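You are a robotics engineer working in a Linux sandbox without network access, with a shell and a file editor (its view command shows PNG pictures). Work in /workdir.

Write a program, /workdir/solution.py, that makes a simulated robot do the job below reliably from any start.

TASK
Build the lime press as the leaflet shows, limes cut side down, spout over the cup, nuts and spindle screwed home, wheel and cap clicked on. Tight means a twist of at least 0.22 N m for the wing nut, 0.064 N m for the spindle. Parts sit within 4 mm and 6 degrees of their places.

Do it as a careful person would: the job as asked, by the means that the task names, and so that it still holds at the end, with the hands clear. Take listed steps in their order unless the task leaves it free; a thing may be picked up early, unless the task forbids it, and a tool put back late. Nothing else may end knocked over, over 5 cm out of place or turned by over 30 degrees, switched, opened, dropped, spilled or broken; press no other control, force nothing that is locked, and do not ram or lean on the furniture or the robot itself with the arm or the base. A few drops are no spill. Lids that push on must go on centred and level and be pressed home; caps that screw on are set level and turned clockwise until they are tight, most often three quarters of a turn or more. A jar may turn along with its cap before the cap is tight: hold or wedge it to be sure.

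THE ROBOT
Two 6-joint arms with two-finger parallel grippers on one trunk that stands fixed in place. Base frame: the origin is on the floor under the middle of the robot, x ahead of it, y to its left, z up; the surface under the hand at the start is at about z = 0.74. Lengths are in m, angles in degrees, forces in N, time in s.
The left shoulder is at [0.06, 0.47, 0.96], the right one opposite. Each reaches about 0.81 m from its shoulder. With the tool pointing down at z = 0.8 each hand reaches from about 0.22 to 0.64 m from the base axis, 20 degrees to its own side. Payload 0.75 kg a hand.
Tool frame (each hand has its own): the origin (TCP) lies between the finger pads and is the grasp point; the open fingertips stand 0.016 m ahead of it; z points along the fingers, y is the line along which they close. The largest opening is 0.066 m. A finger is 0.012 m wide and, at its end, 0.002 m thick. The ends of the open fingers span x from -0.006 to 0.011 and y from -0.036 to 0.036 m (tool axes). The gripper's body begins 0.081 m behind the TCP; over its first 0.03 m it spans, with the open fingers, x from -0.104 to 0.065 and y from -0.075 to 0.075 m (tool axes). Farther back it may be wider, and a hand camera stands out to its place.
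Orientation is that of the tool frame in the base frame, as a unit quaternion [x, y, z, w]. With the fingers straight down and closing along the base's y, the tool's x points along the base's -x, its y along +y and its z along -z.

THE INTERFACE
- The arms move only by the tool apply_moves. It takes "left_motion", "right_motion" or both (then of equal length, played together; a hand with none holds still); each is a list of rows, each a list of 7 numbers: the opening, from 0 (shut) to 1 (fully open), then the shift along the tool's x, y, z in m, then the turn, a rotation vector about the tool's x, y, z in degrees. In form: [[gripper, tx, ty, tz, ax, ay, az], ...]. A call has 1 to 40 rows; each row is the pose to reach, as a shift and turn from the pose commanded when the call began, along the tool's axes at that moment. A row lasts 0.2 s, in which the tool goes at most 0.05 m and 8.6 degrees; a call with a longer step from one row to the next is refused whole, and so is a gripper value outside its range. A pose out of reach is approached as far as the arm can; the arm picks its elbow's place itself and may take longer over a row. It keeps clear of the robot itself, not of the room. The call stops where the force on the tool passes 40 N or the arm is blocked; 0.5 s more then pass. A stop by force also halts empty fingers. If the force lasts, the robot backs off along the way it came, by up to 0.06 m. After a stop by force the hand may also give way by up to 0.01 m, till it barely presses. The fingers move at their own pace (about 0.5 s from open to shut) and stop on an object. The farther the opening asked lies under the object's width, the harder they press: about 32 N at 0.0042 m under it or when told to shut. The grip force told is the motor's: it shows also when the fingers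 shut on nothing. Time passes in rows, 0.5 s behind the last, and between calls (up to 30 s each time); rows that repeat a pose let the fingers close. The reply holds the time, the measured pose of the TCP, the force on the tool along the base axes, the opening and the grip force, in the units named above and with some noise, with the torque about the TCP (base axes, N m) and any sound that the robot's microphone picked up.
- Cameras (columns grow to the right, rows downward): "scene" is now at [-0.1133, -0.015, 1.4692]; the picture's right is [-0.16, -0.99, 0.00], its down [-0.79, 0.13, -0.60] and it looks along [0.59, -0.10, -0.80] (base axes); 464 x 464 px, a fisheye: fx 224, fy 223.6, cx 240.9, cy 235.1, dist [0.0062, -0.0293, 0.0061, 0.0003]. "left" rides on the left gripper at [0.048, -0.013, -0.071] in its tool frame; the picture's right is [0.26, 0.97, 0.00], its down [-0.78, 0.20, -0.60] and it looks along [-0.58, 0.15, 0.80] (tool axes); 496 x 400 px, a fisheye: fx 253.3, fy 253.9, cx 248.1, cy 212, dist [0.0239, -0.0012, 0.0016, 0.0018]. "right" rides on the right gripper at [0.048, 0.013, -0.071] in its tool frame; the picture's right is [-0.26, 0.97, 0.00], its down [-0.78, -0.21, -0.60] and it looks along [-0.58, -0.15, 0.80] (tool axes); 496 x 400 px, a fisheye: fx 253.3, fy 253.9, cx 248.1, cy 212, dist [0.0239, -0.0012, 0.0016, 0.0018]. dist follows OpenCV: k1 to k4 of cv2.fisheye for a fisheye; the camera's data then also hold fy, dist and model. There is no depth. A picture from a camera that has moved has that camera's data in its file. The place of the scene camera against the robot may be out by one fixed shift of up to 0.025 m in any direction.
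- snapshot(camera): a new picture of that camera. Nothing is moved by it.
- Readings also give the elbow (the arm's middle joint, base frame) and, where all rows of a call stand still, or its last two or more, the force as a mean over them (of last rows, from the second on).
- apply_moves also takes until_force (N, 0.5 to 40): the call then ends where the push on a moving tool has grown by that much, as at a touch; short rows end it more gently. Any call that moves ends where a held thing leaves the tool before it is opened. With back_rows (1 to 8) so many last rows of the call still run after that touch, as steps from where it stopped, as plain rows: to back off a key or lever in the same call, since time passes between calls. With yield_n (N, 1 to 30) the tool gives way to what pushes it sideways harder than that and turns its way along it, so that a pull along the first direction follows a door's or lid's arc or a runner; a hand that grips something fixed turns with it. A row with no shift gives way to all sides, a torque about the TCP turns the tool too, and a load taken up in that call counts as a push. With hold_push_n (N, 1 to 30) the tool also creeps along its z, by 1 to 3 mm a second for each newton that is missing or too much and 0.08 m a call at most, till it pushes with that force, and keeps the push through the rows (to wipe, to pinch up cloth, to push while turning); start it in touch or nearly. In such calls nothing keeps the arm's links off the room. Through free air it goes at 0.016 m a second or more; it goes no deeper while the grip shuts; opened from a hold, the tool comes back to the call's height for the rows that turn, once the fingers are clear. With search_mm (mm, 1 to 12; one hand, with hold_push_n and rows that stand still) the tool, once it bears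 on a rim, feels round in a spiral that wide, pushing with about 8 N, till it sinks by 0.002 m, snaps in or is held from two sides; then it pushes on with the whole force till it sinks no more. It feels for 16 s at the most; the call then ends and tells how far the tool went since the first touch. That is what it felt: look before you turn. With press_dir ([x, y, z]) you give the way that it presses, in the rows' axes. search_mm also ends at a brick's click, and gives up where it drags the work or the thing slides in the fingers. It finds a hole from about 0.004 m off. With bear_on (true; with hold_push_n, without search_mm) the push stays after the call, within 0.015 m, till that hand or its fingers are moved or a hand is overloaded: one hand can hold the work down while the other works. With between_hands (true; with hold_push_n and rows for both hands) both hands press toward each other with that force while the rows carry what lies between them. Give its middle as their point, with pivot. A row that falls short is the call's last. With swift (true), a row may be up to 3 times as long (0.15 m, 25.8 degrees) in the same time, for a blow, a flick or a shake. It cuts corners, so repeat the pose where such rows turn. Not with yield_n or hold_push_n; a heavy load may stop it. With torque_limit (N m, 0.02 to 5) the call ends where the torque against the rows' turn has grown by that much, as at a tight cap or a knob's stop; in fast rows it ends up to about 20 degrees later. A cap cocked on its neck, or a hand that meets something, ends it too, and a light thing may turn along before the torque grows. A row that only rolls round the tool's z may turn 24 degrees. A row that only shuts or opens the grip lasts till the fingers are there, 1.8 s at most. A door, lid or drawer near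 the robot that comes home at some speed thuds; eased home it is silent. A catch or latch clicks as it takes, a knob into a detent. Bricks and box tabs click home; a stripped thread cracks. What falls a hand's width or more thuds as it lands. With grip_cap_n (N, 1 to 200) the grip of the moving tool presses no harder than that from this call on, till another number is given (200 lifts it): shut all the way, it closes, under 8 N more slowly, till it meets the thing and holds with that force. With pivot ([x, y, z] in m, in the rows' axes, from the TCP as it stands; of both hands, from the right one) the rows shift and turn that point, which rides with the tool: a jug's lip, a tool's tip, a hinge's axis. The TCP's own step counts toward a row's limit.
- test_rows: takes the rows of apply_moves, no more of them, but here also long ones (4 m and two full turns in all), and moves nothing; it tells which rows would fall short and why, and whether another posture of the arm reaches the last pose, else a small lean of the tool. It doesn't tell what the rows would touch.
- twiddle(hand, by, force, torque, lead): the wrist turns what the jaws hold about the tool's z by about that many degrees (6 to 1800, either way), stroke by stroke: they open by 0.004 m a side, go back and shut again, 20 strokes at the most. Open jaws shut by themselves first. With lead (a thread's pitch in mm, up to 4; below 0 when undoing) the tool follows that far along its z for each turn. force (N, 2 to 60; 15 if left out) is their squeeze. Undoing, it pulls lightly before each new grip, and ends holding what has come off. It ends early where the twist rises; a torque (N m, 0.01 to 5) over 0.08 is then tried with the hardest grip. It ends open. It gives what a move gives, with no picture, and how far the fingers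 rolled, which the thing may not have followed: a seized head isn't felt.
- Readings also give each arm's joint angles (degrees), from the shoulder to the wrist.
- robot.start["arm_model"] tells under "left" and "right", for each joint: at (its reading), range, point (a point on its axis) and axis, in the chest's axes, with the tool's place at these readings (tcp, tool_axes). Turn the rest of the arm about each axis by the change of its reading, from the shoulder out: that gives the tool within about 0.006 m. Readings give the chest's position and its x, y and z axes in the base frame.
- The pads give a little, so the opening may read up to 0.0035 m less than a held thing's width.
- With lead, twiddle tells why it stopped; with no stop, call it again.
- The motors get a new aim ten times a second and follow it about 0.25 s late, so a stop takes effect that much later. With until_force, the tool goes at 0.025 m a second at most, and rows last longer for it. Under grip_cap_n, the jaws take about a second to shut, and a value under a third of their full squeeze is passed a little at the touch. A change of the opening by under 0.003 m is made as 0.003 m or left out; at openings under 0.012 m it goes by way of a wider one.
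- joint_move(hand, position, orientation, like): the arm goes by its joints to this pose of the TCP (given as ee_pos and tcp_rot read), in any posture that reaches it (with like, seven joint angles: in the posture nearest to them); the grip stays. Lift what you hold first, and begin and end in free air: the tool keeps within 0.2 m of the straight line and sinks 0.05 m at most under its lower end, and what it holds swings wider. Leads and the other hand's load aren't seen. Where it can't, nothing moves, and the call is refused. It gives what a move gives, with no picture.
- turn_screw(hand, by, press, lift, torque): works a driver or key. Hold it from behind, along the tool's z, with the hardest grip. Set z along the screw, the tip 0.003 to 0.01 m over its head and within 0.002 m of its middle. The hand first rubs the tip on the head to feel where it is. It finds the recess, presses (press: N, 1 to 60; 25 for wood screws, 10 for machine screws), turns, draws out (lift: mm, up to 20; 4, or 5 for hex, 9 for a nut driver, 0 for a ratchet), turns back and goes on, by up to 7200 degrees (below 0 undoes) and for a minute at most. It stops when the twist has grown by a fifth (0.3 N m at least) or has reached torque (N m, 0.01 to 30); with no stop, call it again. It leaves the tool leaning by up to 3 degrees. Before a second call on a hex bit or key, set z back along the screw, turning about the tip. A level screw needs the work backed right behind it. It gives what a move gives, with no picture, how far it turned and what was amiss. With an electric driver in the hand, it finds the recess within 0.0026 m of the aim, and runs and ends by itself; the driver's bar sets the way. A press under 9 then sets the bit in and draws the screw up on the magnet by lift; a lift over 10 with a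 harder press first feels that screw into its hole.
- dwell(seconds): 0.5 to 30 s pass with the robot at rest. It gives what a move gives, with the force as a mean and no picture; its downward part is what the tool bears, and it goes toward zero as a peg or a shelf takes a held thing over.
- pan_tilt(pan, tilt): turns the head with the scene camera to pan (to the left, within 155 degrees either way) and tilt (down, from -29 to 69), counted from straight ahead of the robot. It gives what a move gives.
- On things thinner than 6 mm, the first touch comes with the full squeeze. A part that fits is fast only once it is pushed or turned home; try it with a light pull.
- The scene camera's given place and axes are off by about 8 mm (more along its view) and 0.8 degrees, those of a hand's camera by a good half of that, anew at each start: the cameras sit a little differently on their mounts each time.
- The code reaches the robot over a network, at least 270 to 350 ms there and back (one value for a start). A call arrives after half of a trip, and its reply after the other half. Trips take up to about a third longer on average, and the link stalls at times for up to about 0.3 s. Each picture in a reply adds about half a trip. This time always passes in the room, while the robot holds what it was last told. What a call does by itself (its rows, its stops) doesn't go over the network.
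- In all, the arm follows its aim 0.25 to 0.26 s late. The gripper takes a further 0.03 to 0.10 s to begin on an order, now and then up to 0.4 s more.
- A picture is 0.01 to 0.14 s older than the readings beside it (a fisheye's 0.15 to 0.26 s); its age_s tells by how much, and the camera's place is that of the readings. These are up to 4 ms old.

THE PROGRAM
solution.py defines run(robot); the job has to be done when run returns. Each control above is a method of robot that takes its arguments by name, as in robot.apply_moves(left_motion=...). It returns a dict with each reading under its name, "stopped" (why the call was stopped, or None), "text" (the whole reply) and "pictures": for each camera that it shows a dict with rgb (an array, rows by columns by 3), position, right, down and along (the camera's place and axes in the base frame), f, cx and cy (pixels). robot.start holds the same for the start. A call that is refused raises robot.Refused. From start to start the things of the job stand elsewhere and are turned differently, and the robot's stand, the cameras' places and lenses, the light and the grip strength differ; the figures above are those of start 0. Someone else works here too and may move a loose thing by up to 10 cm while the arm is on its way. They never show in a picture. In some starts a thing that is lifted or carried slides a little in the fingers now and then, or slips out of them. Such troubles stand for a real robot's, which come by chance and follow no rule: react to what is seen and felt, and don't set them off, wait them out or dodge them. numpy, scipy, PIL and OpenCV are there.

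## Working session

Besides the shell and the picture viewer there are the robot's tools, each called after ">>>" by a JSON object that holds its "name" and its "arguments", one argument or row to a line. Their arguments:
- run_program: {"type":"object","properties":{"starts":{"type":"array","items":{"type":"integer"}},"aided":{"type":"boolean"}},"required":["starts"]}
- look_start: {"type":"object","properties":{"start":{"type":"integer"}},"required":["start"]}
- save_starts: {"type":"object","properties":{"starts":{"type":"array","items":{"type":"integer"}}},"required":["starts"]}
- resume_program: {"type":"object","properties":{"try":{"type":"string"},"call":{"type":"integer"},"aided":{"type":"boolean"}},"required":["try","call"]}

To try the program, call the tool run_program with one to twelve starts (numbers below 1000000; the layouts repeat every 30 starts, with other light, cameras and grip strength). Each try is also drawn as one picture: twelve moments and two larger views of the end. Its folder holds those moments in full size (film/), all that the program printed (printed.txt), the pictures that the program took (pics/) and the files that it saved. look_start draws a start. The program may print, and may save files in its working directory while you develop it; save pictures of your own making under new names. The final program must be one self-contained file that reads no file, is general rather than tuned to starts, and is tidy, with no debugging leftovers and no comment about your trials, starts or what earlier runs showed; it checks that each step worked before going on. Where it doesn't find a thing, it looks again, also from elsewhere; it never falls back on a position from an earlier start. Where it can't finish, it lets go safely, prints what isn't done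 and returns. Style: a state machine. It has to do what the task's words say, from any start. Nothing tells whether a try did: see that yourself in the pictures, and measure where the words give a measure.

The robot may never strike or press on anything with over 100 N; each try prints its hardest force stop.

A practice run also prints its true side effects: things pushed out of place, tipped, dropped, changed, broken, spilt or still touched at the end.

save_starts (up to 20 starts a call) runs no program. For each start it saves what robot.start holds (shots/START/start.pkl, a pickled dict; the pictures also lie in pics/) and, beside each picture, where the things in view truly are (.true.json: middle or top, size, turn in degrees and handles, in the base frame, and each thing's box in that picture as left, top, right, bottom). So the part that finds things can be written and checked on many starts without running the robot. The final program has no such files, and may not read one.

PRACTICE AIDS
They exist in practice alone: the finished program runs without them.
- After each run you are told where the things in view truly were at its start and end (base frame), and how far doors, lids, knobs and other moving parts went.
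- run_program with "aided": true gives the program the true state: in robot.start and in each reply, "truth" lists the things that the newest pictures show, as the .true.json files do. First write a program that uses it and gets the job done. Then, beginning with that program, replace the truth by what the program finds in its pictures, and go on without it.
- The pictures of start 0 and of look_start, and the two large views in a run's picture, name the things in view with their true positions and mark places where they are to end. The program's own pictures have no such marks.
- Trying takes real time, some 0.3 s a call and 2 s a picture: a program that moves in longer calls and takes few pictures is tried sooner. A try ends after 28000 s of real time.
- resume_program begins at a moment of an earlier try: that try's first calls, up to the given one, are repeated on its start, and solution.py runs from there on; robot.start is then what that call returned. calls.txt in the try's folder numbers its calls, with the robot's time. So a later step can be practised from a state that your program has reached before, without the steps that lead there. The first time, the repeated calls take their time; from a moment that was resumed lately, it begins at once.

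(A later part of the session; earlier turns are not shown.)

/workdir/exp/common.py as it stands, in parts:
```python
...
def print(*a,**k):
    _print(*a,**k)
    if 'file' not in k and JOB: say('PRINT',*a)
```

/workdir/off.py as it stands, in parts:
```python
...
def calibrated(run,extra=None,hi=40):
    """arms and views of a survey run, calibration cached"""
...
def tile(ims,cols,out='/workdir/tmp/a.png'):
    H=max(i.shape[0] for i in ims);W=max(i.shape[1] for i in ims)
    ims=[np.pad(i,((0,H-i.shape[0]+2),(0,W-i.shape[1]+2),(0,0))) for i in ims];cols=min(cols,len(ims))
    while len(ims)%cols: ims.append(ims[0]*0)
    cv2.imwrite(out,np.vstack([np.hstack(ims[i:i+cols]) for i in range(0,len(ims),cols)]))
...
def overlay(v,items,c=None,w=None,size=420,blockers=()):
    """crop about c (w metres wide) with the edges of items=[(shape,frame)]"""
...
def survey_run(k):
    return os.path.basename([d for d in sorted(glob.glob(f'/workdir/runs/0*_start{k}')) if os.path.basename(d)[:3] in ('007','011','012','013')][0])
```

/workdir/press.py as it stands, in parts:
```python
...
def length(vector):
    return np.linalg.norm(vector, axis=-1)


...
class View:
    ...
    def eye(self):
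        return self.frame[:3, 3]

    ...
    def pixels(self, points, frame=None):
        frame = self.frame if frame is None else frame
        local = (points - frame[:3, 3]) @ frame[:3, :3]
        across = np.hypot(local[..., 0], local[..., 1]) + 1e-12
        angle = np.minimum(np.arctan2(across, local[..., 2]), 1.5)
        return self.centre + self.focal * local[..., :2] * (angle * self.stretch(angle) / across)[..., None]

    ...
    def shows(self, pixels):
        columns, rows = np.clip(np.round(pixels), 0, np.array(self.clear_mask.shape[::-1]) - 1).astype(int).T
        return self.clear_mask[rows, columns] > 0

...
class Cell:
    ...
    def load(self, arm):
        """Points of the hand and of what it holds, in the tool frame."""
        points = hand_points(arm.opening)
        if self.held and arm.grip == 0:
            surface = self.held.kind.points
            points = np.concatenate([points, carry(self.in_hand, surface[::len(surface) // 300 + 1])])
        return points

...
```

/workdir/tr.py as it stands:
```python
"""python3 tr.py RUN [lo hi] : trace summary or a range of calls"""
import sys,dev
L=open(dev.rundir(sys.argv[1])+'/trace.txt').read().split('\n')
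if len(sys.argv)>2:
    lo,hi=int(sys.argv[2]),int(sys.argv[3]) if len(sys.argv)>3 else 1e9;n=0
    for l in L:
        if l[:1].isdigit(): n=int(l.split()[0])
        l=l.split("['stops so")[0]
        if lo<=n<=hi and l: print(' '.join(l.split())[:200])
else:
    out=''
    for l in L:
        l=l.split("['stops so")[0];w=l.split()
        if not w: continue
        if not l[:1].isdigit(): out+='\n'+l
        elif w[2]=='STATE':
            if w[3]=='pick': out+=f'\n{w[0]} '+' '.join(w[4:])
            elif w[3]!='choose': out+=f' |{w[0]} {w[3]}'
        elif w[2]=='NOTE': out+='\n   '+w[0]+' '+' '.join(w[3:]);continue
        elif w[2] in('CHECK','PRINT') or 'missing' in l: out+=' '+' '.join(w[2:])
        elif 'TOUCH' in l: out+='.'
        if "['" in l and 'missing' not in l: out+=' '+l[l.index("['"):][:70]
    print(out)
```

>>> {"name": "resume_program", "arguments": {
  "try": "025_start0",
  "call": 959
}}

```text
start 0: the program ran to its end; ended at 2752 s after 279 calls; force stops 0; side effects: none; picture: runs/027_start0/film.png
truly, at the start (base frame, m): screw press base middle [0.397, 0.083, 0.837], turned -88.0 degrees; juice cup middle [0.22, -0.076, 0.76], turned 32.0 degrees; pip strainer middle [0.262, 0.252, 0.751], turned -103.0 degrees; juice pan middle [0.433, 0.302, 0.754], turned -85.0 degrees; slotted press ring middle [0.464, 0.468, 0.765], turned 86.0 degrees; brass sieve middle [0.311, 0.543, 0.752], turned -69.0 degrees; lime half middle [0.226, 0.108, 0.753], turned 24.0 degrees; lime half middle [0.223, -0.21, 0.761], turned 65.0 degrees; lime half middle [0.446, -0.39, 0.753], turned 23.0 degrees; press plate middle [0.237, 0.391, 0.759], turned -97.0 degrees; crossbar middle [0.365, -0.211, 0.75], turned -90.0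 degrees; brass sleeve middle [0.54, 0.011, 0.765], turned 100.0 degrees; washer middle [0.447, -0.22, 0.757], turned -90.0 degrees; brass sleeve middle [0.316, -0.175, 0.765], turned 30.0 degrees; washer middle [0.447, -0.26, 0.757], turned -90.0 degrees; wing nut middle [0.369, -0.455, 0.748], turned -150.0 degrees
truly, at the end (base frame, m): screw press base middle [0.427, 0.213, 0.837], turned -122.0 degrees; juice cup middle [0.369, 0.25, 0.774], turned -5.0 degrees; pip strainer middle [0.37, 0.25, 0.794], turned -90.0 degrees; juice pan middle [0.451, 0.199, 0.82], turned -122.0 degrees; slotted press ring middle [0.465, 0.189, 0.841], turned 3.0 degrees; press plate middle [0.467, 0.189, 0.865], turned -98.0 degrees; crossbar middle [0.463, 0.192, 0.912], turned 58.0 degrees; brass sleeve middle [0.512, 0.271, 0.877], turned 128.0 degrees; spindle middle [0.463, 0.192, 0.933], turned 159.0 degrees; hand wheel middle [0.229, -0.385, 0.748], turned 62.0 degrees; end cap middle [0.363, -0.07, 0.749], turned -89.0 degrees; small lime board middle [0.252, -0.235, 0.744], turned -90.0 degrees; parts board middle [0.475, -0.2, 0.757], turned -90.0 degrees
pick: the spindle isn't where it should be
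not done: spindle, wheel, cap
clock 2730.0 calls 1238 cpu 76 real 673
```

```bash
cd /workdir; python3 tr.py 027
```

```text
 |960 search |966 locate [('spindle', 0.3)] missing []
966 left nut seat w17 lean0. |976 insert... |988 screw |1028 check CHECK nut [ 0.2 -0.3 0.1] [ -0.3 -0.1 -37.2] True
1032 right spindle stage w28 lean110. |1042 put_down.
1052 left spindle seat w28 lean40. |1063 insert.......
   1079 in h164.9 q6=-10.7 Fz11.3 op26.9 |1079 screw |1079 regrip. |1090 screw |1110 check
   1110 spindle end h151.6 q6=-43.8 Fz-3.9 op41.8 CHECK spindle [ 0.8 -1.9 -4. ] [-0.9 -1. 9.7] False
1114 left spindle seat w28 lean0. PRINT pick: the spindle isn't where it should be |1124 recover |1126 search |1130 locate [] missing ['spindle'] |1130 search |1139 locate [] missing ['spindle'] |1144 search |1172 locate [] missing ['spindle'] |1176 search |1204 locate [] missing ['spindle'] |1204 search |1232 locate [] missing ['spindle'] |1237 finish |1238 report PRINT not done: spindle, wheel, cap PRINT clock 2730.0 calls 1238 cpu 76 real 673
```

```bash
cd /workdir && python3 tr.py 027 986 1124 | cut -c1-165 | grep -v "roll -"; python3 fitview.py 027 1079,1111,1114,1120,1123 spindle 0.14 p
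```

```text
986 1986s/39 l 4 TOUCH [414. 116.4 948.2] err [-0.1 0.3 -0.7] [-0.1 0.1 0. ] F [-1. 0. 4.] op16.0
987 1987s/41 l 2 TOUCH [414.2 116.2 946.5] err [-0.5 0.2 0. ] [ 0.1 -0.1 0. ] F [0.2 1.3 4.9] op16.0
988 1989s/43 l 2 TOUCH [414.2 116.2 944. ] err [-0.4 0.2 -2.4] [-0.1 -0.1 0.1] F [ 3.9 -4. 12.6] op16.0
988 1989s/43 STATE screw left nut seat w17 lean0
989 1990s/45 roll 14@14 q6 76->89 z206.3 Mz0.02 Fz13.4 op16.0
991 1993s/47 fit base [991] 0.47 [-0. -0.9 0.1] [ 0. -0.1 0.1] 0.1s
991 1993s/47 fit nut [991] 0.47 [ 0. -0.3 -1. ] [-0.4 -0.1 0.2] 0.0s
992 1995s/48 l 2 [415.6 116.6 946.9] err [0.3 1.1 0.2] [ 0. -0.1 0.2] F [-7.9 7.6 -2.9] op50.0
993 1999s/52 roll 180@14 q6 -90->89 z206.0 Mz0.10 Fz2.4 op15.6
995 2006s/59 roll 180@14 q6 -90->89 z205.2 Mz0.04 Fz-0.3 op15.6
997 2013s/65 roll 180@14 q6 -90->89 z204.5 Mz0.04 Fz6.7 op15.6
999 2016s/68 fit base [999] 0.50 [0.4 0.1 0. ] [-0.1 0. 0.1] 0.1s
999 2016s/68 fit nut [999] 0.48 [-0. -0.2 -0.4] [ 0.6 -0.1 -4. ] 0.0s
1000 2018s/68 l 2 [415.3 116.3 945.1] err [ 0.3 -0.7 1.4] [-0.4 0.1 -0. ] F [-3.6 4.1 -1.5] op49.6
1001 2022s/73 roll 185@14 q6 -95->89 z203.2 Mz0.03 Fz1.6 op16.0
1003 2029s/80 roll 180@14 q6 -90->89 z203.9 Mz0.07 Fz3.0 op15.6
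1005 2036s/85 roll 180@14 q6 -90->89 z202.6 Mz0.06 Fz0.9 op15.6
1007 2039s/88 fit base [1007] 0.49 [-0.3 -0.5 -0.2] [ 0. 0. -0.] 0.1s
1007 2039s/88 fit nut [1007] 0.47 [ 0.1 -0.6 0.7] [ 0.9 -0.3 -2.3] 0.0s
1008 2040s/88 l 1 [416.2 115.9 943.4] err [ 0.3 -0.7 -0.9] [ 0. -0.1 -0.2] F [ 9.7 -10. 1.2] op49.6
1009 2045s/93 roll 184@14 q6 -94->89 z203.3 Mz0.06 Fz-2.8 op15.6
1011 2052s/100 roll 180@14 q6 -90->89 z205.4 Mz0.08 Fz-0.7 op15.6
1013 2058s/108 roll 180@14 q6 -89->89 z205.3 Mz0.07 Fz1.2 op15.6
1015 2061s/110 fit base [1015] 0.49 [ 0.4 -0.4 -0. ] [-0.1 0.1 -0.1] 0.1s
1015 2061s/110 fit nut [1015] 0.45 [ 0.3 -0.2 2.3] [-0.1 -0.1 -1.4] 0.0s
1016 2063s/111 l 1 [415.9 115.4 942.2] err [-1.3 -0.4 -3.6] [ 0.4 -0.1 -0.3] F [-0.1 -0.5 -1.8] op49.6
1017 2067s/117 roll 182@14 q6 -92->89 z205.8 Mz0.03 Fz3.1 op15.6
1019 2074s/125 roll 180@14 q6 -90->89 z205.3 Mz0.03 Fz0.4 op15.6
1021 2081s/133 roll 180@14 q6 -90->89 z205.1 Mz0.14 Fz1.4 op15.0
1023 2084s/136 fit base [1023] 0.48 [-0.1 -0.1 -0. ] [-0.1 -0. 0. ] 0.1s
1023 2084s/136 fit nut [1023] 0.29 [ 0.3 -0.1 1. ] [-0.9 -0.1 -3.6] 0.0s
1024 2086s/136 l 2 [415.9 115.5 940.4] err [ 0.7 -0.1 1.2] [-0.1 0. -0.1] F [-0.2 1. 1.9] op49.6
1025 2088s/139 roll 185@14 q6 -95->-70 z198.6 Mz-0.07 Fz-1.5 op15.0 stopped in row 5 (left hand): the torque grew by the amount asked; the
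1026 2090s/142 roll 28@2 q6 -70->-67 z198.6 Mz0.08 Fz-2.3 op15.0 stopped in row 6 (left hand): the torque grew by the amount asked; the
1027 2092s/143 l open 50.0 -> 50.0 sq0 moved [ 0.2 -0.1 0.1]
1028 2094s/144 l 4 [414.4 114.7 978.5] err [-0.8 -1.2 4.2] [-0.4 0.1 -0.3] F [ 0.5 -0.4 -4.7] op50.0
1028 2094s/144 STATE check left nut seat w17 lean0
1029 2096s/145 l open 66.0 -> 66.0 sq0 moved [-0. -0.4 -2.7]
1031 2098s/146 l 5 [404.7 141.4 982. ] err [-0.5 -1.4 0.9] [-0.2 0.1 0.2] F [ 8.9 -9.5 1.5] op66.0
1032 2098s/147 fit base [1030, 1032] 0.52 [ 0.2 -0. -0.1] [ 0. 0. -0.1] 0.2s
1032 2098s/148 fit nut [1030, 1032] 0.27 [-0.1 0.3 -0.1] [-0.2 -0.2 -0. ] 0.2s
1032 2098s/148 CHECK nut [ 0.2 -0.3 0.1] [ -0.3 -0.1 -37.2] True
1032 2098s/148 STATE choose
1032 2098s/150 STATE pick right spindle stage w28 lean110
1033 2106s/152 l 15 [ 300. 400. 1030.] err [ 1.3 -1.6 -0.5] [-0. -0.5 -0.1] F [ 5.5 -1.2 2.5] op66.0
1034 2112s/154 r 23 [ 634.2 -284. 808.8] err [ 1.2 -1.2 2. ] [0.2 0.6 0.2] F [2. 1.2 3.1] op66.0
1035 2112s/155 fit spindle [1035] 0.27 [ 0.5 1.6 -0.5] [1.1 0. 3.2] 0.1s
1036 2114s/155 r 2 [ 653.7 -301. 793.8] err [ 0.8 -0.7 2.4] [-0.1 0.3 0. ] F [-12.6 -2.8 1.8] op42.2
1037 2114s/156 fit spindle [1035, 1037] 0.27 [ 0.1 -0. -0.5] [ 0.5 -0. 1.3] 0.1s
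1038 2116s/157 r 1 [ 656. -303.5 790.4] err [ 4.8 -0.2 4.6] [0. 0.6 0. ] F [12.6 1.3 -4.7] op42.2
1039 2118s/158 r 5 [ 656. -303.5 766.3] err [ 0.1 0.3 -0.9] [-0.3 0.3 -0.3] F [-10.5 -2. 3.7] op42.2
1040 2120s/158 r 3 TOUCH [ 656. -303.5 762.3] err [-0.3 -0.3 -0.8] [-0.1 0.1 -0.4] F [-1.3 -0.9 2.2] op42.2
1041 2122s/159 r open 0.0 -> 26.5 sq32 moved [-0.4 -0.2 0.6]
1042 2123s/160 r 4 [ 656.8 -303.5 787.8] err [3.2 1.3 3.7] [-0.2 0.4 0.2] F [13.3 2.1 -6.7] op26.5
1042 2123s/160 STATE put_down right spindle stage w28 lean110
1043 2130s/164 r 25 [311. -36.9 787.3] err [ 4.5 4.9 -0.1] [-0.2 0.3 0.3] F [1.7 1. 2.6] op26.5
1044 2130s/165 fit HELD spindle [1044] 0.33 [-0.9 -0. 0.1] [ 0.1 -0.7 0.1] 0.1s
1045 2132s/166 r 4 [311. -37.6 767.9] err [7.3 2.9 0.9] [-0.3 0.4 0.4] F [-4.1 -5.4 3.5] op26.5
1046 2134s/167 r 2 [311. -37.6 767.9] err [6.7 1.5 1.3] [-0.3 0.8 0.5] F [-3.4 -5.8 1.2] op26.5
1047 2135s/168 r 2 [311. -37.6 767.9] err [4.5 1.9 0.9] [-0.6 0.4 0.2] F [-1. -1.6 -1.7] op26.5
1048 2136s/169 r 1 [311. -37.6 767.9] err [3.3 1.4 0.9] [-0.2 0.5 0.4] F [ 0.9 0.8 -6.7] op26.5
1049 2138s/170 r 4 TOUCH [311. -37.6 760.4] err [ 0.2 1.2 -0.3] [-0. 0. -0.2] F [-4.5 -5.9 2. ] op26.5
1050 2139s/170 r open 35.0 -> 34.3 sq0 moved [ 0. -0.2 0.1]
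1051 2142s/171 r 5 [310. -38. 800.5] err [ 0.8 1.7 -1.4] [-0. -0.1 -0.1] F [ 2.7 3.1 -5.1] op34.3
1052 2142s/172 fit spindle [1052] 0.34 [ 4.2 2.1 -0.9] [-0.2 -0.8 -0.7] 0.0s
1052 2142s/172 STATE choose
1052 2142s/173 STATE pick left spindle seat w28 lean40
1053 2150s/176 r 26 [ 300. -400. 1030.] err [-0.5 1.6 -3.3] [-0.4 -1. -0.7] F [6.3 2.3 1.8] op34.3
1054 2157s/178 l 28 [338.8 -34.6 804.8] err [-1.2 0.7 -0.4] [-0.1 -0.2 0. ] F [0.3 0.5 3.7] op66.0
1055 2157s/179 fit spindle [1055] 0.36 [-2. -0.8 -1. ] [ 0.7 -3.2 -0.6] 0.0s
1056 2159s/180 l 3 [310.3 -32.5 789.8] err [-2.5 -2.6 -0.5] [-0.2 -0.2 0.4] F [ 6. -7.6 -5.5] op41.8
1057 2159s/181 fit spindle [1055, 1057] 0.37 [-0. -0.6 -0.1] [-0.6 -0. 0.5] 0.1s
1058 2161s/182 l 2 [310.2 -32.9 786.1] err [-3.1 -1.3 -0.6] [ 0.2 -0.1 -0.2] F [-4.3 6.6 3.1] op41.8
1059 2164s/183 l 7 [310.2 -32.9 760.2] err [-1.9 0.5 0.1] [ 0.1 -0.4 -0. ] F [-2.1 5.9 4.6] op41.8
1060 2165s/184 l 1 [310.2 -32.9 760.2] err [0.4 0.1 0.3] [0.2 0.3 0.2] F [-1.5 2.1 3.4] op41.8
1061 2167s/185 l 3 TOUCH [310.2 -32.9 756.2] err [-0.7 -0.3 0.5] [-0. 0.2 0.2] F [-1.8 3.1 2.7] op41.8
1062 2168s/186 l open 0.0 -> 26.9 sq32 moved [0. 0.1 0.2]
1063 2170s/188 l 4 [310.4 -32.8 780.3] err [-2.2 -0.1 1.3] [ 0. -0.2 -0.2] F [ 4.8 -8.2 -7.6] op26.9
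1063 2170s/188 STATE insert left spindle seat w28 lean40
1064 2178s/195 l 35 [ 480.3 220.6 1010. ] err [0.8 0.3 2.7] [0. 0.3 0. ] F [0.8 0.7 2. ] op26.9
1065 2178s/197 fit HELD spindle [1065] 0.47 [ 0.1 0.3 -0.3] [ 0.4 0.6 -0.3] 0.0s
1065 2178s/197 fit base [1065] 0.37 [-0.3 1.1 0.3] [-0.4 -0.1 -0.2] 0.0s
1065 2178s/197 fit crossbar [1065] 0.52 [-0.2 -0.3 0.3] [0. 0. 0.1] 0.0s
1066 2181s/199 l 5 [465.3 195.6 990.8] err [1.3 1. 0. ] [0.3 0.1 0.2] F [0.9 0.9 2.7] op26.9
1067 2181s/200 fit HELD spindle [1067] 0.46 [ 0.4 0.2 -0.5] [ 0.4 1.2 -0.3] 0.0s
1067 2181s/200 fit base [1065, 1067] 0.45 [-0.2 0. 0.3] [-0. -0. -0.] 0.1s
1067 2181s/200 fit crossbar [1065, 1067] 0.50 [-0.1 -0. 0.2] [0. 0. 0.1] 0.1s
1068 2183s/201 l 2 [465.9 195.3 987.1] err [-0.1 -0.4 -0.8] [-0. 0.4 -0.1] F [0.7 0.3 1.5] op26.9
1069 2185s/202 l 2 [465.9 195.3 984.1] err [1.1 0.3 0. ] [-0.1 0.1 -0.1] F [ 1.9 -1.1 2.3] op26.9
1070 2186s/203 l 1 [465.9 195.3 984.1] err [-0.4 0.4 0.9] [ 0.1 -0. -0.1] F [-1.7 1.3 0.6] op26.9
1071 2187s/204 l 1 [465.9 195.3 984.1] err [-0.2 -0.3 -0.7] [-0.1 0.2 -0.1] F [ 8.4 -5.3 -2.6] op26.9
1072 2189s/206 l 5 TOUCH [465.9 195.3 975.6] err [-0.1 -0.6 0.3] [0.1 0. 0.3] F [ 1. -1.7 2.9] op26.9
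1073 2191s/208 l 3 TOUCH [465.8 194.7 973. ] err [0.3 0.3 1.2] [-0.1 0.1 -0.2] F [-0.4 0.4 1.7] op26.9
1074 2192s/210 l 2 TOUCH [465.8 194.7 970.5] err [-0.2 0.3 0.5] [-0.1 -0.1 -0.3] F [ 1. -0.8 2.6] op26.9
1075 2194s/213 l 2 TOUCH [465.8 194.7 968. ] err [-0.5 0.3 0.4] [-0.1 -0.1 -0.3] F [0.2 0.3 3.8] op26.9
1076 2195s/216 l 2 TOUCH [465.8 194.7 965.5] err [0.6 0.5 0.8] [-0. -0.1 -0.5] F [ 5.3 -2.4 1.2] op26.9
1077 2196s/219 l 2 TOUCH [465.8 194.7 963. ] err [-1.2 0.7 -0.8] [ 0. -0.2 -0.4] F [ 0.9 -0.3 5.9] op26.9
1078 2198s/222 l 2 TOUCH [465.8 194.7 960.5] err [-3. 0.9 -2.3] [ 0. -0.5 -0.3] F [-3.8 2.8 11.3] op26.9
1079 2198s/223 fit HELD spindle [1079] 0.38 [ 0.4 0. -0.9] [ 0.5 1.8 -0.4] 0.1s
1079 2198s/223 NOTE in h164.9 q6=-10.7 Fz11.3 op26.9
1079 2198s/223 STATE screw left spindle seat w28 lean40
1079 2198s/223 STATE regrip left spindle seat w28 lean40
1080 2200s/226 l open 42.0 -> 41.8 sq0 moved [2.5 0.5 2.2]
1081 2202s/227 l 5 [ 466.8 195.7 1006. ] err [-0. -0.1 -2.6] [ 0. -0. -0.1] F [-0.3 -0.6 -4.3] op41.8
1082 2207s/230 l 17 [ 447. 217.3 1033.5] err [-1.3 -1.5 -0.2] [ 0. -0.4 -0.1] F [-8.5 5.8 -4.6] op66.0
1083 2207s/231 fit spindle [1083] 0.40 [-0. 1.4 0.5] [-0. -0. 0.] 0.1s
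1084 2210s/232 l 3 [ 466.7 196.6 1018.5] err [ 1.2 -0.7 1.8] [ 0.2 -0. 0.1] F [-6.7 5.1 -2.5] op41.8
1085 2210s/233 fit spindle [1083, 1085] 0.41 [-0.2 0. 0.3] [-0. 0. -0.] 0.2s
1086 2212s/234 l 1 [ 466.9 196.7 1013.7] err [-0.1 -1.1 -1.3] [0.3 0.1 0.1] F [ 0.4 -1.2 3.5] op41.8
1087 2215s/235 l 11 [466.9 196.7 974.7] err [-1.3 0. -0.3] [ 0.1 -0.4 -0. ] F [ 1.6 -1.3 3.5] op41.8
1088 2216s/236 l 1 [466.9 196.7 974.7] err [-0.8 0.8 -0.3] [-0.2 -0.2 -0.1] F [-9.4 6.8 -3.7] op41.8
1089 2218s/236 l 3 TOUCH [466.9 196.7 970.7] err [0.5 0.5 0.1] [-0.1 -0.1 -0.1] F [ 2.7 -1.4 3.5] op41.8
1090 2219s/238 l open 0.0 -> 26.9 sq32 moved [ 0.1 -0.3 0.1]
1090 2219s/238 STATE screw left spindle seat w28 lean0
1091 2224s/249 roll 218@14 q6 -79->139 z227.9 Mz0.03 Fz11.7 op26.9
1093 2228s/253 fit base [1093] 0.29 [ 0.9 0.3 -0.4] [-0. 0. -0.1] 0.1s
1093 2228s/253 fit spindle [1093] 0.25 [-0. -1. 0.2] [0. 0.2 0. ] 0.0s
1094 2230s/254 l 2 [466.5 195.1 967.8] err [2.2 1.7 1.5] [0. 0.1 0.1] F [-7.8 6.4 -1.6] op41.8
1095 2238s/270 roll 286@14 q6 -146->140 z223.9 Mz0.02 Fz0.9 op26.9
1097 2246s/279 roll 280@14 q6 -140->-76 z223.5 Mz-0.08 Fz-0.8 op26.2 stopped in row 9 (left hand): the torque grew by the amount asked; the
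1098 2251s/290 roll 28@2 q6 -76->-49 z223.3 Mz0.04 Fz6.5 op26.2
1099 2255s/299 roll 188@14 q6 -49->139 z221.8 Mz0.04 Fz-3.6 op26.2
1101 2267s/318 roll 280@14 q6 -140->139 z219.9 Mz0.01 Fz-0.1 op26.9
1103 2271s/322 fit base [1103] 0.33 [ 0.1 -0.1 -0.1] [-0. 0.1 0. ] 0.1s
1103 2271s/322 fit spindle [1103] 0.33 [-0.7 -0.6 -0.2] [0. 0.2 0. ] 0.0s
1104 2273s/323 l 3 [466.1 195.7 961.7] err [ 0.9 -0.6 2.6] [ 0.2 -0.1 -0.1] F [11.6 -7.4 1.4] op41.8
1105 2283s/344 roll 286@14 q6 -146->139 z216.1 Mz0.04 Fz-1.3 op26.9
1107 2291s/354 roll 280@14 q6 -140->-51 z216.1 Mz-0.08 Fz0.0 op26.9 stopped in row 10 (left hand): the torque grew by the amount asked; th
1108 2294s/358 roll 28@2 q6 -51->-43 z216.0 Mz-0.09 Fz0.7 op26.9 stopped in row 7 (left hand): the torque grew by the amount asked; the
1109 2296s/359 l open 42.0 -> 41.8 sq0 moved [ 0.3 0.2 -0.2]
1110 2298s/360 l 5 [465.7 195.9 996.1] err [0.5 0.6 4.2] [-0.3 0.3 -0.2] F [-0.1 0.4 -3.9] op41.8
1110 2298s/360 STATE check left spindle seat w28 lean0
1110 2298s/360 NOTE spindle end h151.6 q6=-43.8 Fz-3.9 op41.8
1111 2300s/360 l open 66.0 -> 65.6 sq0 moved [-0.1 -0.3 -0.8]
1113 2303s/363 l 8 [460.5 225.8 997.7] err [-1.2 -0.1 0.7] [-0.2 0.2 -0.5] F [ 1.6 -1.4 3.3] op65.6
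1114 2303s/364 fit base [1112, 1114] 0.41 [ 0.2 0.6 -0.1] [-0. 0.1 0.4] 0.1s
1114 2303s/364 fit spindle [1112, 1114] 0.42 [-0.8 0.9 4. ] [-1.3 0.2 -0. ] 0.1s
1114 2303s/364 CHECK spindle [ 0.8 -1.9 -4. ] [-0.9 -1. 9.7] False
1114 2303s/364 STATE choose
1114 2303s/365 STATE pick left spindle seat w28 lean0
1115 2308s/367 l 10 [ 449.3 170.7 1016.7] err [ 0.1 -0.4 -1. ] [ 0.1 0.2 -0.3] F [-10.3 7.4 -4.7] op65.6
1116 2308s/368 fit spindle [1116] 0.46 [0.1 0.1 1.3] [0.3 0.3 0. ] 0.1s
1117 2311s/369 l 3 [ 466.9 194.8 1001.7] err [-0.8 0.3 -0.5] [-0.2 0.2 -0.4] F [ 8.2 -4.8 1.9] op41.8
1118 2311s/370 fit spindle [1116, 1118] 0.44 [-0.5 -0.2 0.1] [ 0.3 -1.3 -0. ] 0.2s
1119 2313s/370 l 2 [467.3 194.8 996.3] err [-0.2 -0.7 2.8] [-0.1 0.3 -0.3] F [11.9 -8.2 2.7] op41.8
1120 2316s/371 l 10 [467.3 194.8 957.3] err [1.4 0.7 0.3] [ 0.1 -0.1 0. ] F [ 1.8 -0.9 3.4] op41.8
1121 2317s/372 l 1 [467.3 194.8 957.3] err [-0.4 0.5 0.9] [ 0. -0.2 -0. ] F [-8.9 6.4 -2.9] op41.8
1122 2319s/372 l 2 TOUCH [467.3 194.8 953.3] err [1.3 0.1 1.9] [0. 0.1 0. ] F [ 2.5 -2. 3.1] op41.8
1123 2320s/374 l open 0.0 -> 26.9 sq32 moved [ 0. -0.3 0.1]
1124 2322s/376 l 6 [466.1 195.5 994.1] err [ 5.9 0. 12.1] [-0. 2.3 -0.3] F [ -9.9 8.3 -16.8] op6.5
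1124 2322s/376 PRINT pick: the spindle isn't where it should be
1124 2322s/376 STATE recover left spindle seat w28 lean0
```

View /workdir/tmp/a.png

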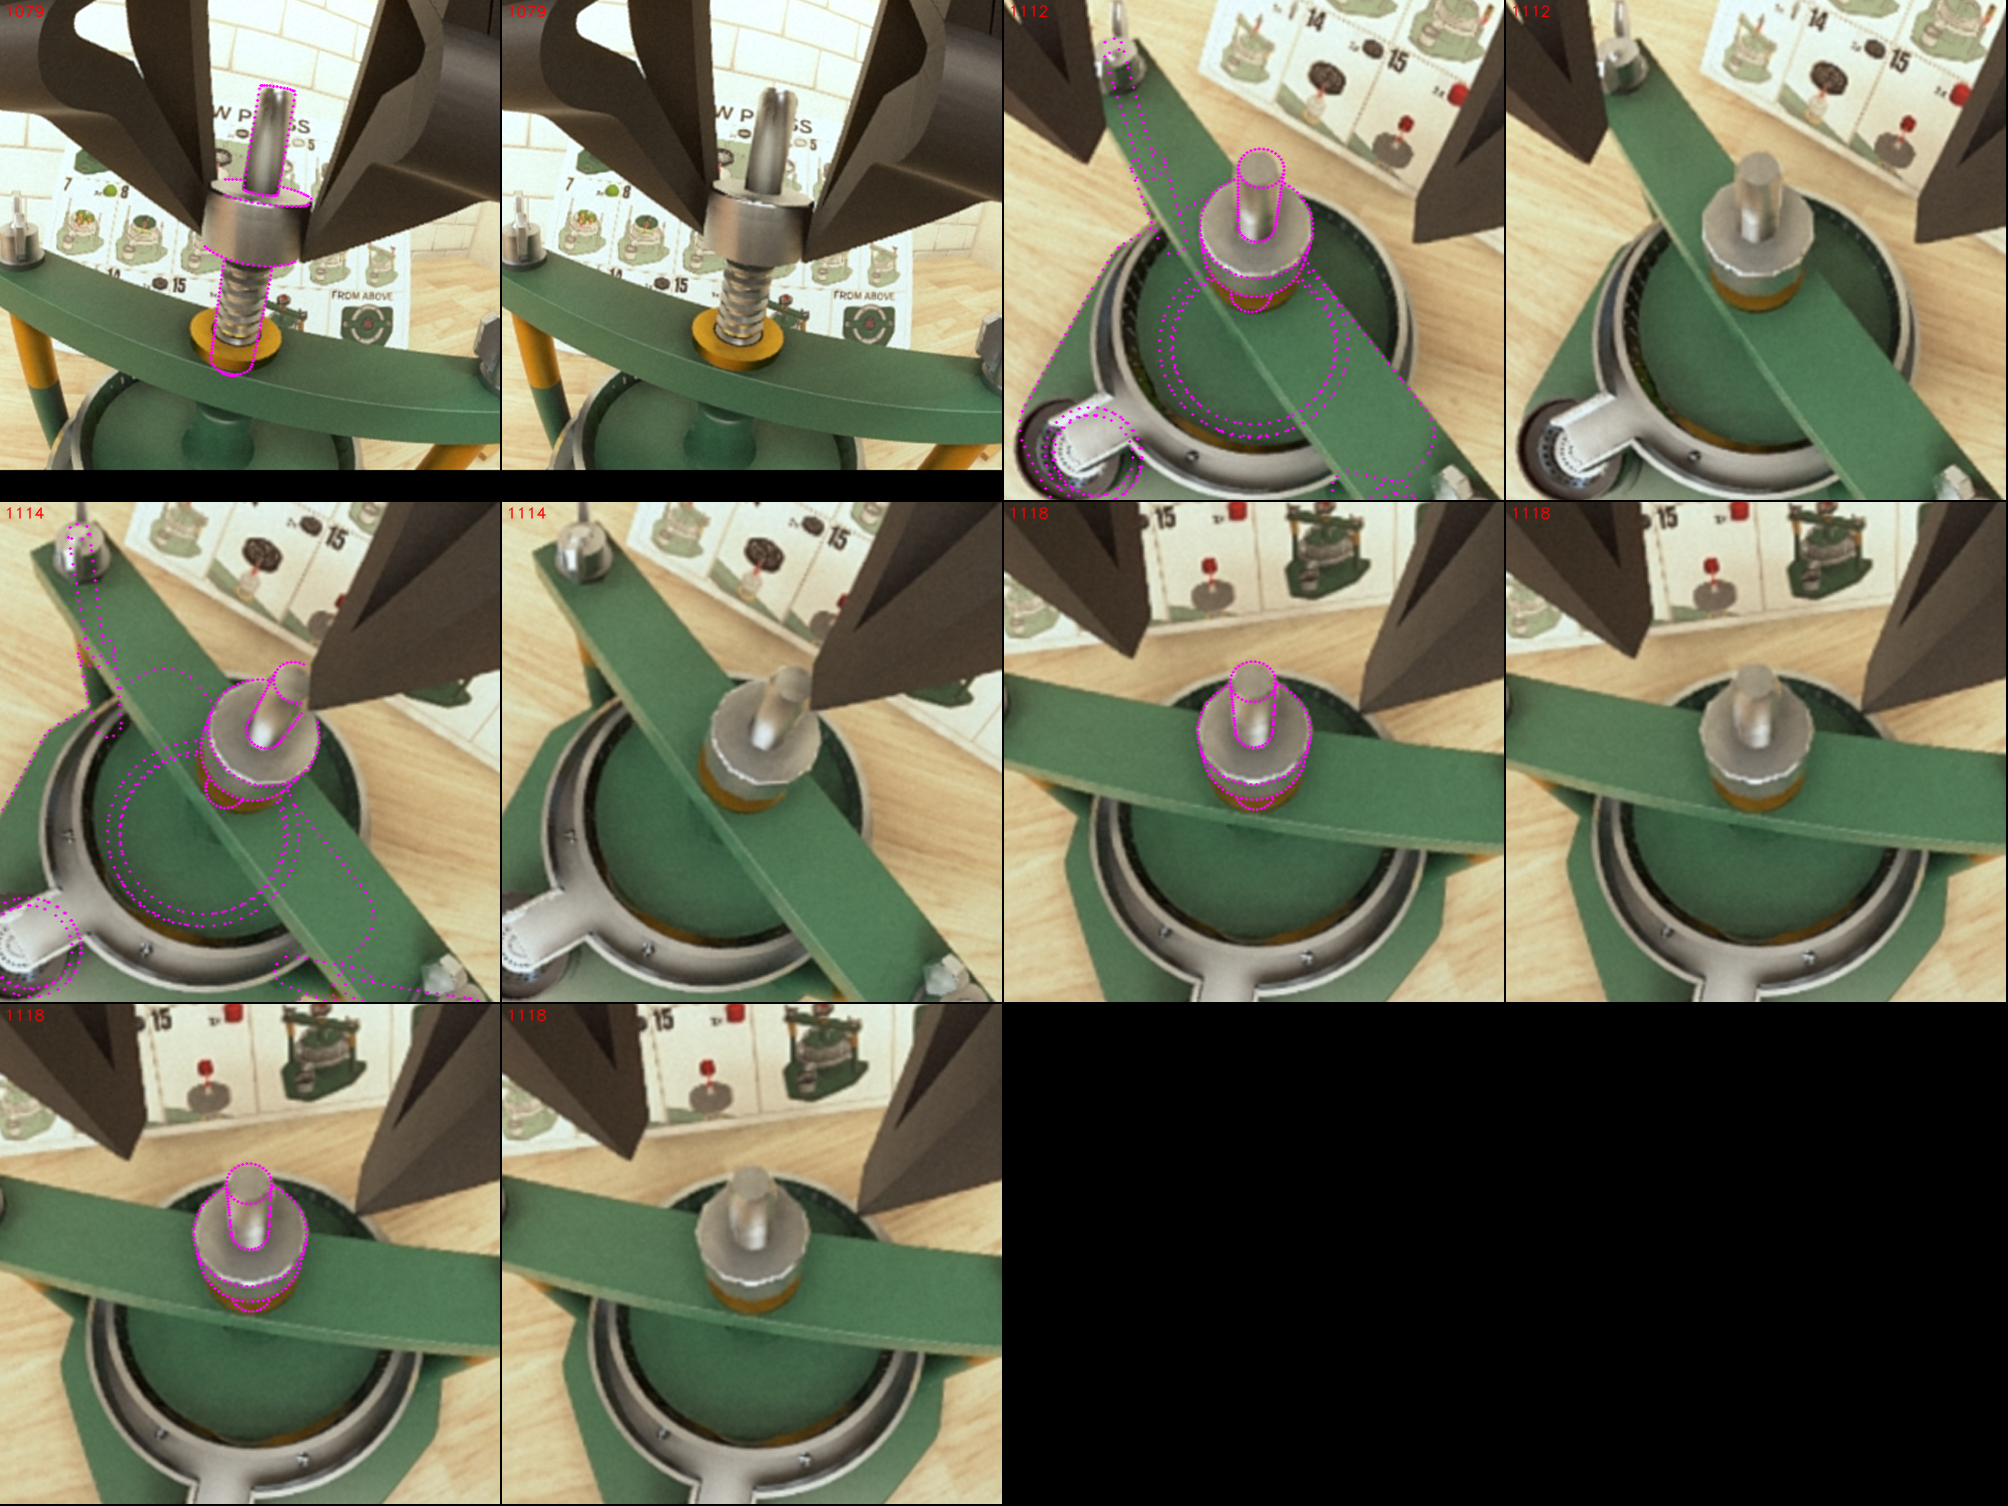

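```bash
cd /workdir && cat > tmp/w.py <<'E'
import pickle,cv2,numpy as np,off,press as P
arms,_=off.calibrated(off.survey_run(0))
arms,views=off.load('027',arms,1124,1240)
c=np.array([.4655,.195,.74+.165]);res=[]
for v in views:
    px=v.pixels(c);d=P.length(v.eye-c)
    if v.shows(px[None])[0] and v.shows(v.pixels(c-.02*P.Z)[None])[0] and (c-v.eye)@v.frame[:3,2]>0: res.append((d+abs(v.eye[2]-c[2])*1.5,v))
res.sort(key=lambda t:t[0])
print([(v.n,round(d,2),round(v.eye[2]-c[2],2)) for d,v in res[:8]])
off.tile([off.overlay(v,[],c,0.15,size=480) for d,v in res[:4]],4)
E
python3 tmp/w.py
```

```text
[ WARN:0@0.728] global loadsave.cpp:275 findDecoder imread_('/workdir/runs/027_start0/pics/000_left.png'): can't open/read file: check file path/integrity
Traceback (most recent call last):
  File "/workdir/tmp/w.py", line 3, in <module>
    arms,views=off.load('027',arms,1124,1240)
               ~~~~~~~~^^^^^^^^^^^^^^^^^^^^^^
  File "/workdir/off.py", line 12, in load
    f=Fake(run)
  File "/workdir/off.py", line 10, in __init__
    for c,p in s.start['pictures'].items(): p['rgb']=cv2.imread(f'{s.dir}/pics/000_{c}.png')[...,::-1]
                                                     ~~~~~~~~~~~~~~~~~~~~~~~~~~~~~~~~~~~~~~~^^^^^^^^^^
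TypeError: 'NoneType' object is not subscriptable
```

View /workdir/tmp/a.png

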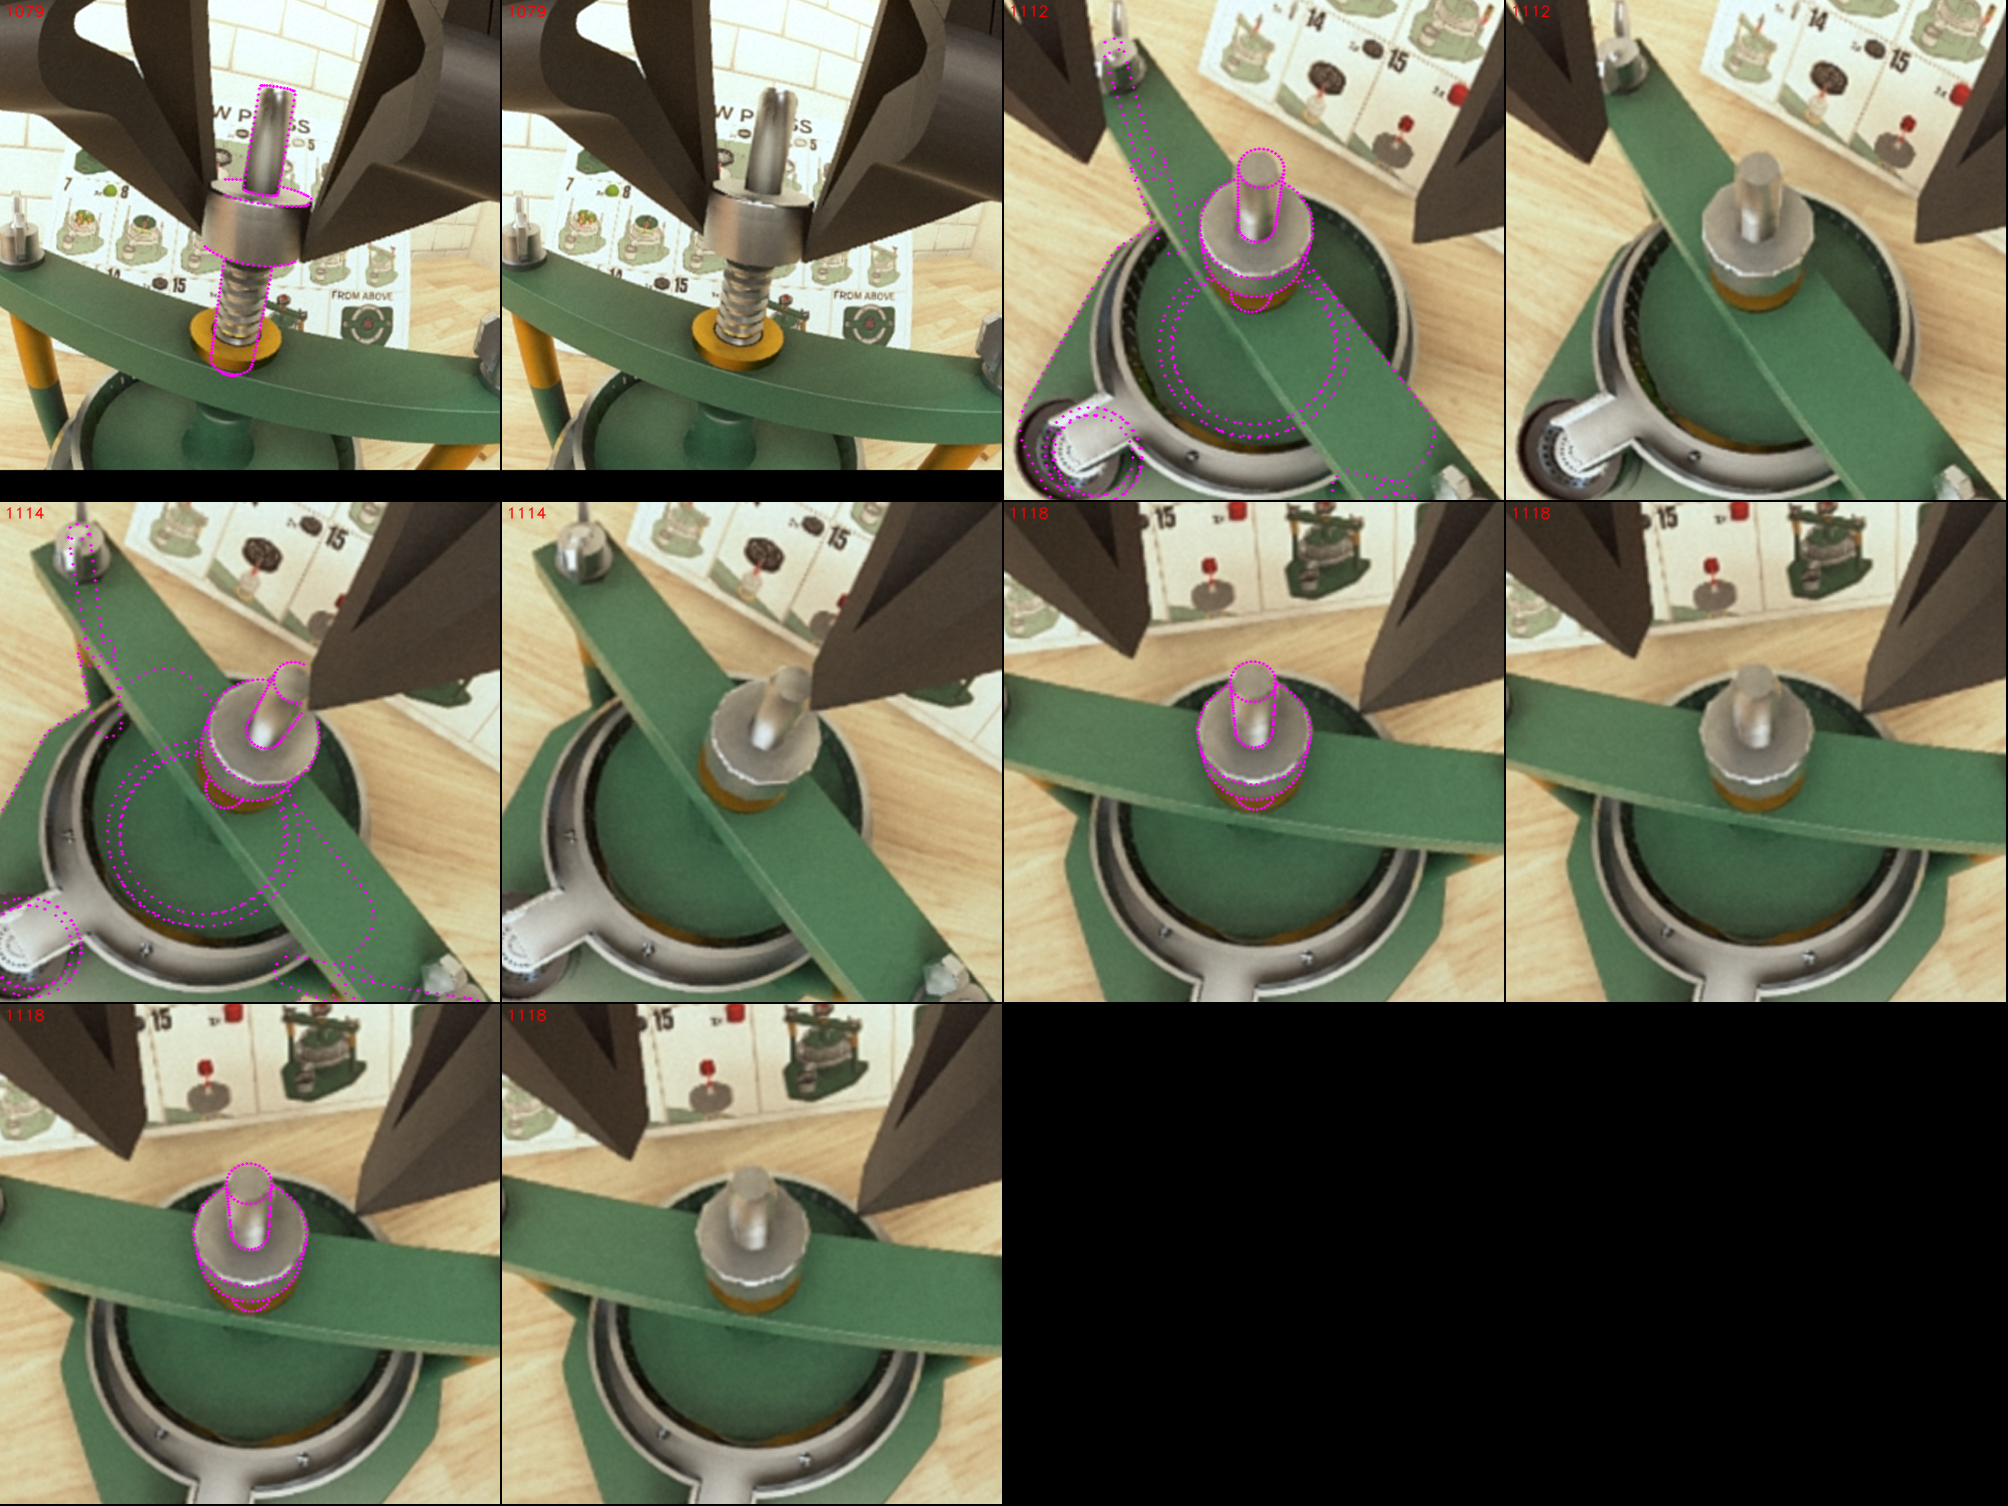

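```bash
cd /workdir && sed -i "s/^    f=Fake(run)$/    f=None if arms else Fake(run)/" off.py && rm tmp/a.png && python3 tmp/w.py
```

```text
[(1130, np.float64(0.27), np.float64(-0.05)), (1128, np.float64(0.27), np.float64(0.08)), (1139, np.float64(0.28), np.float64(-0.01)), (1224, np.float64(0.31), np.float64(-0.05)), (1196, np.float64(0.31), np.float64(-0.05)), (1164, np.float64(0.31), np.float64(-0.05)), (1168, np.float64(0.4), np.float64(0.03)), (1200, np.float64(0.4), np.float64(0.03))]
```

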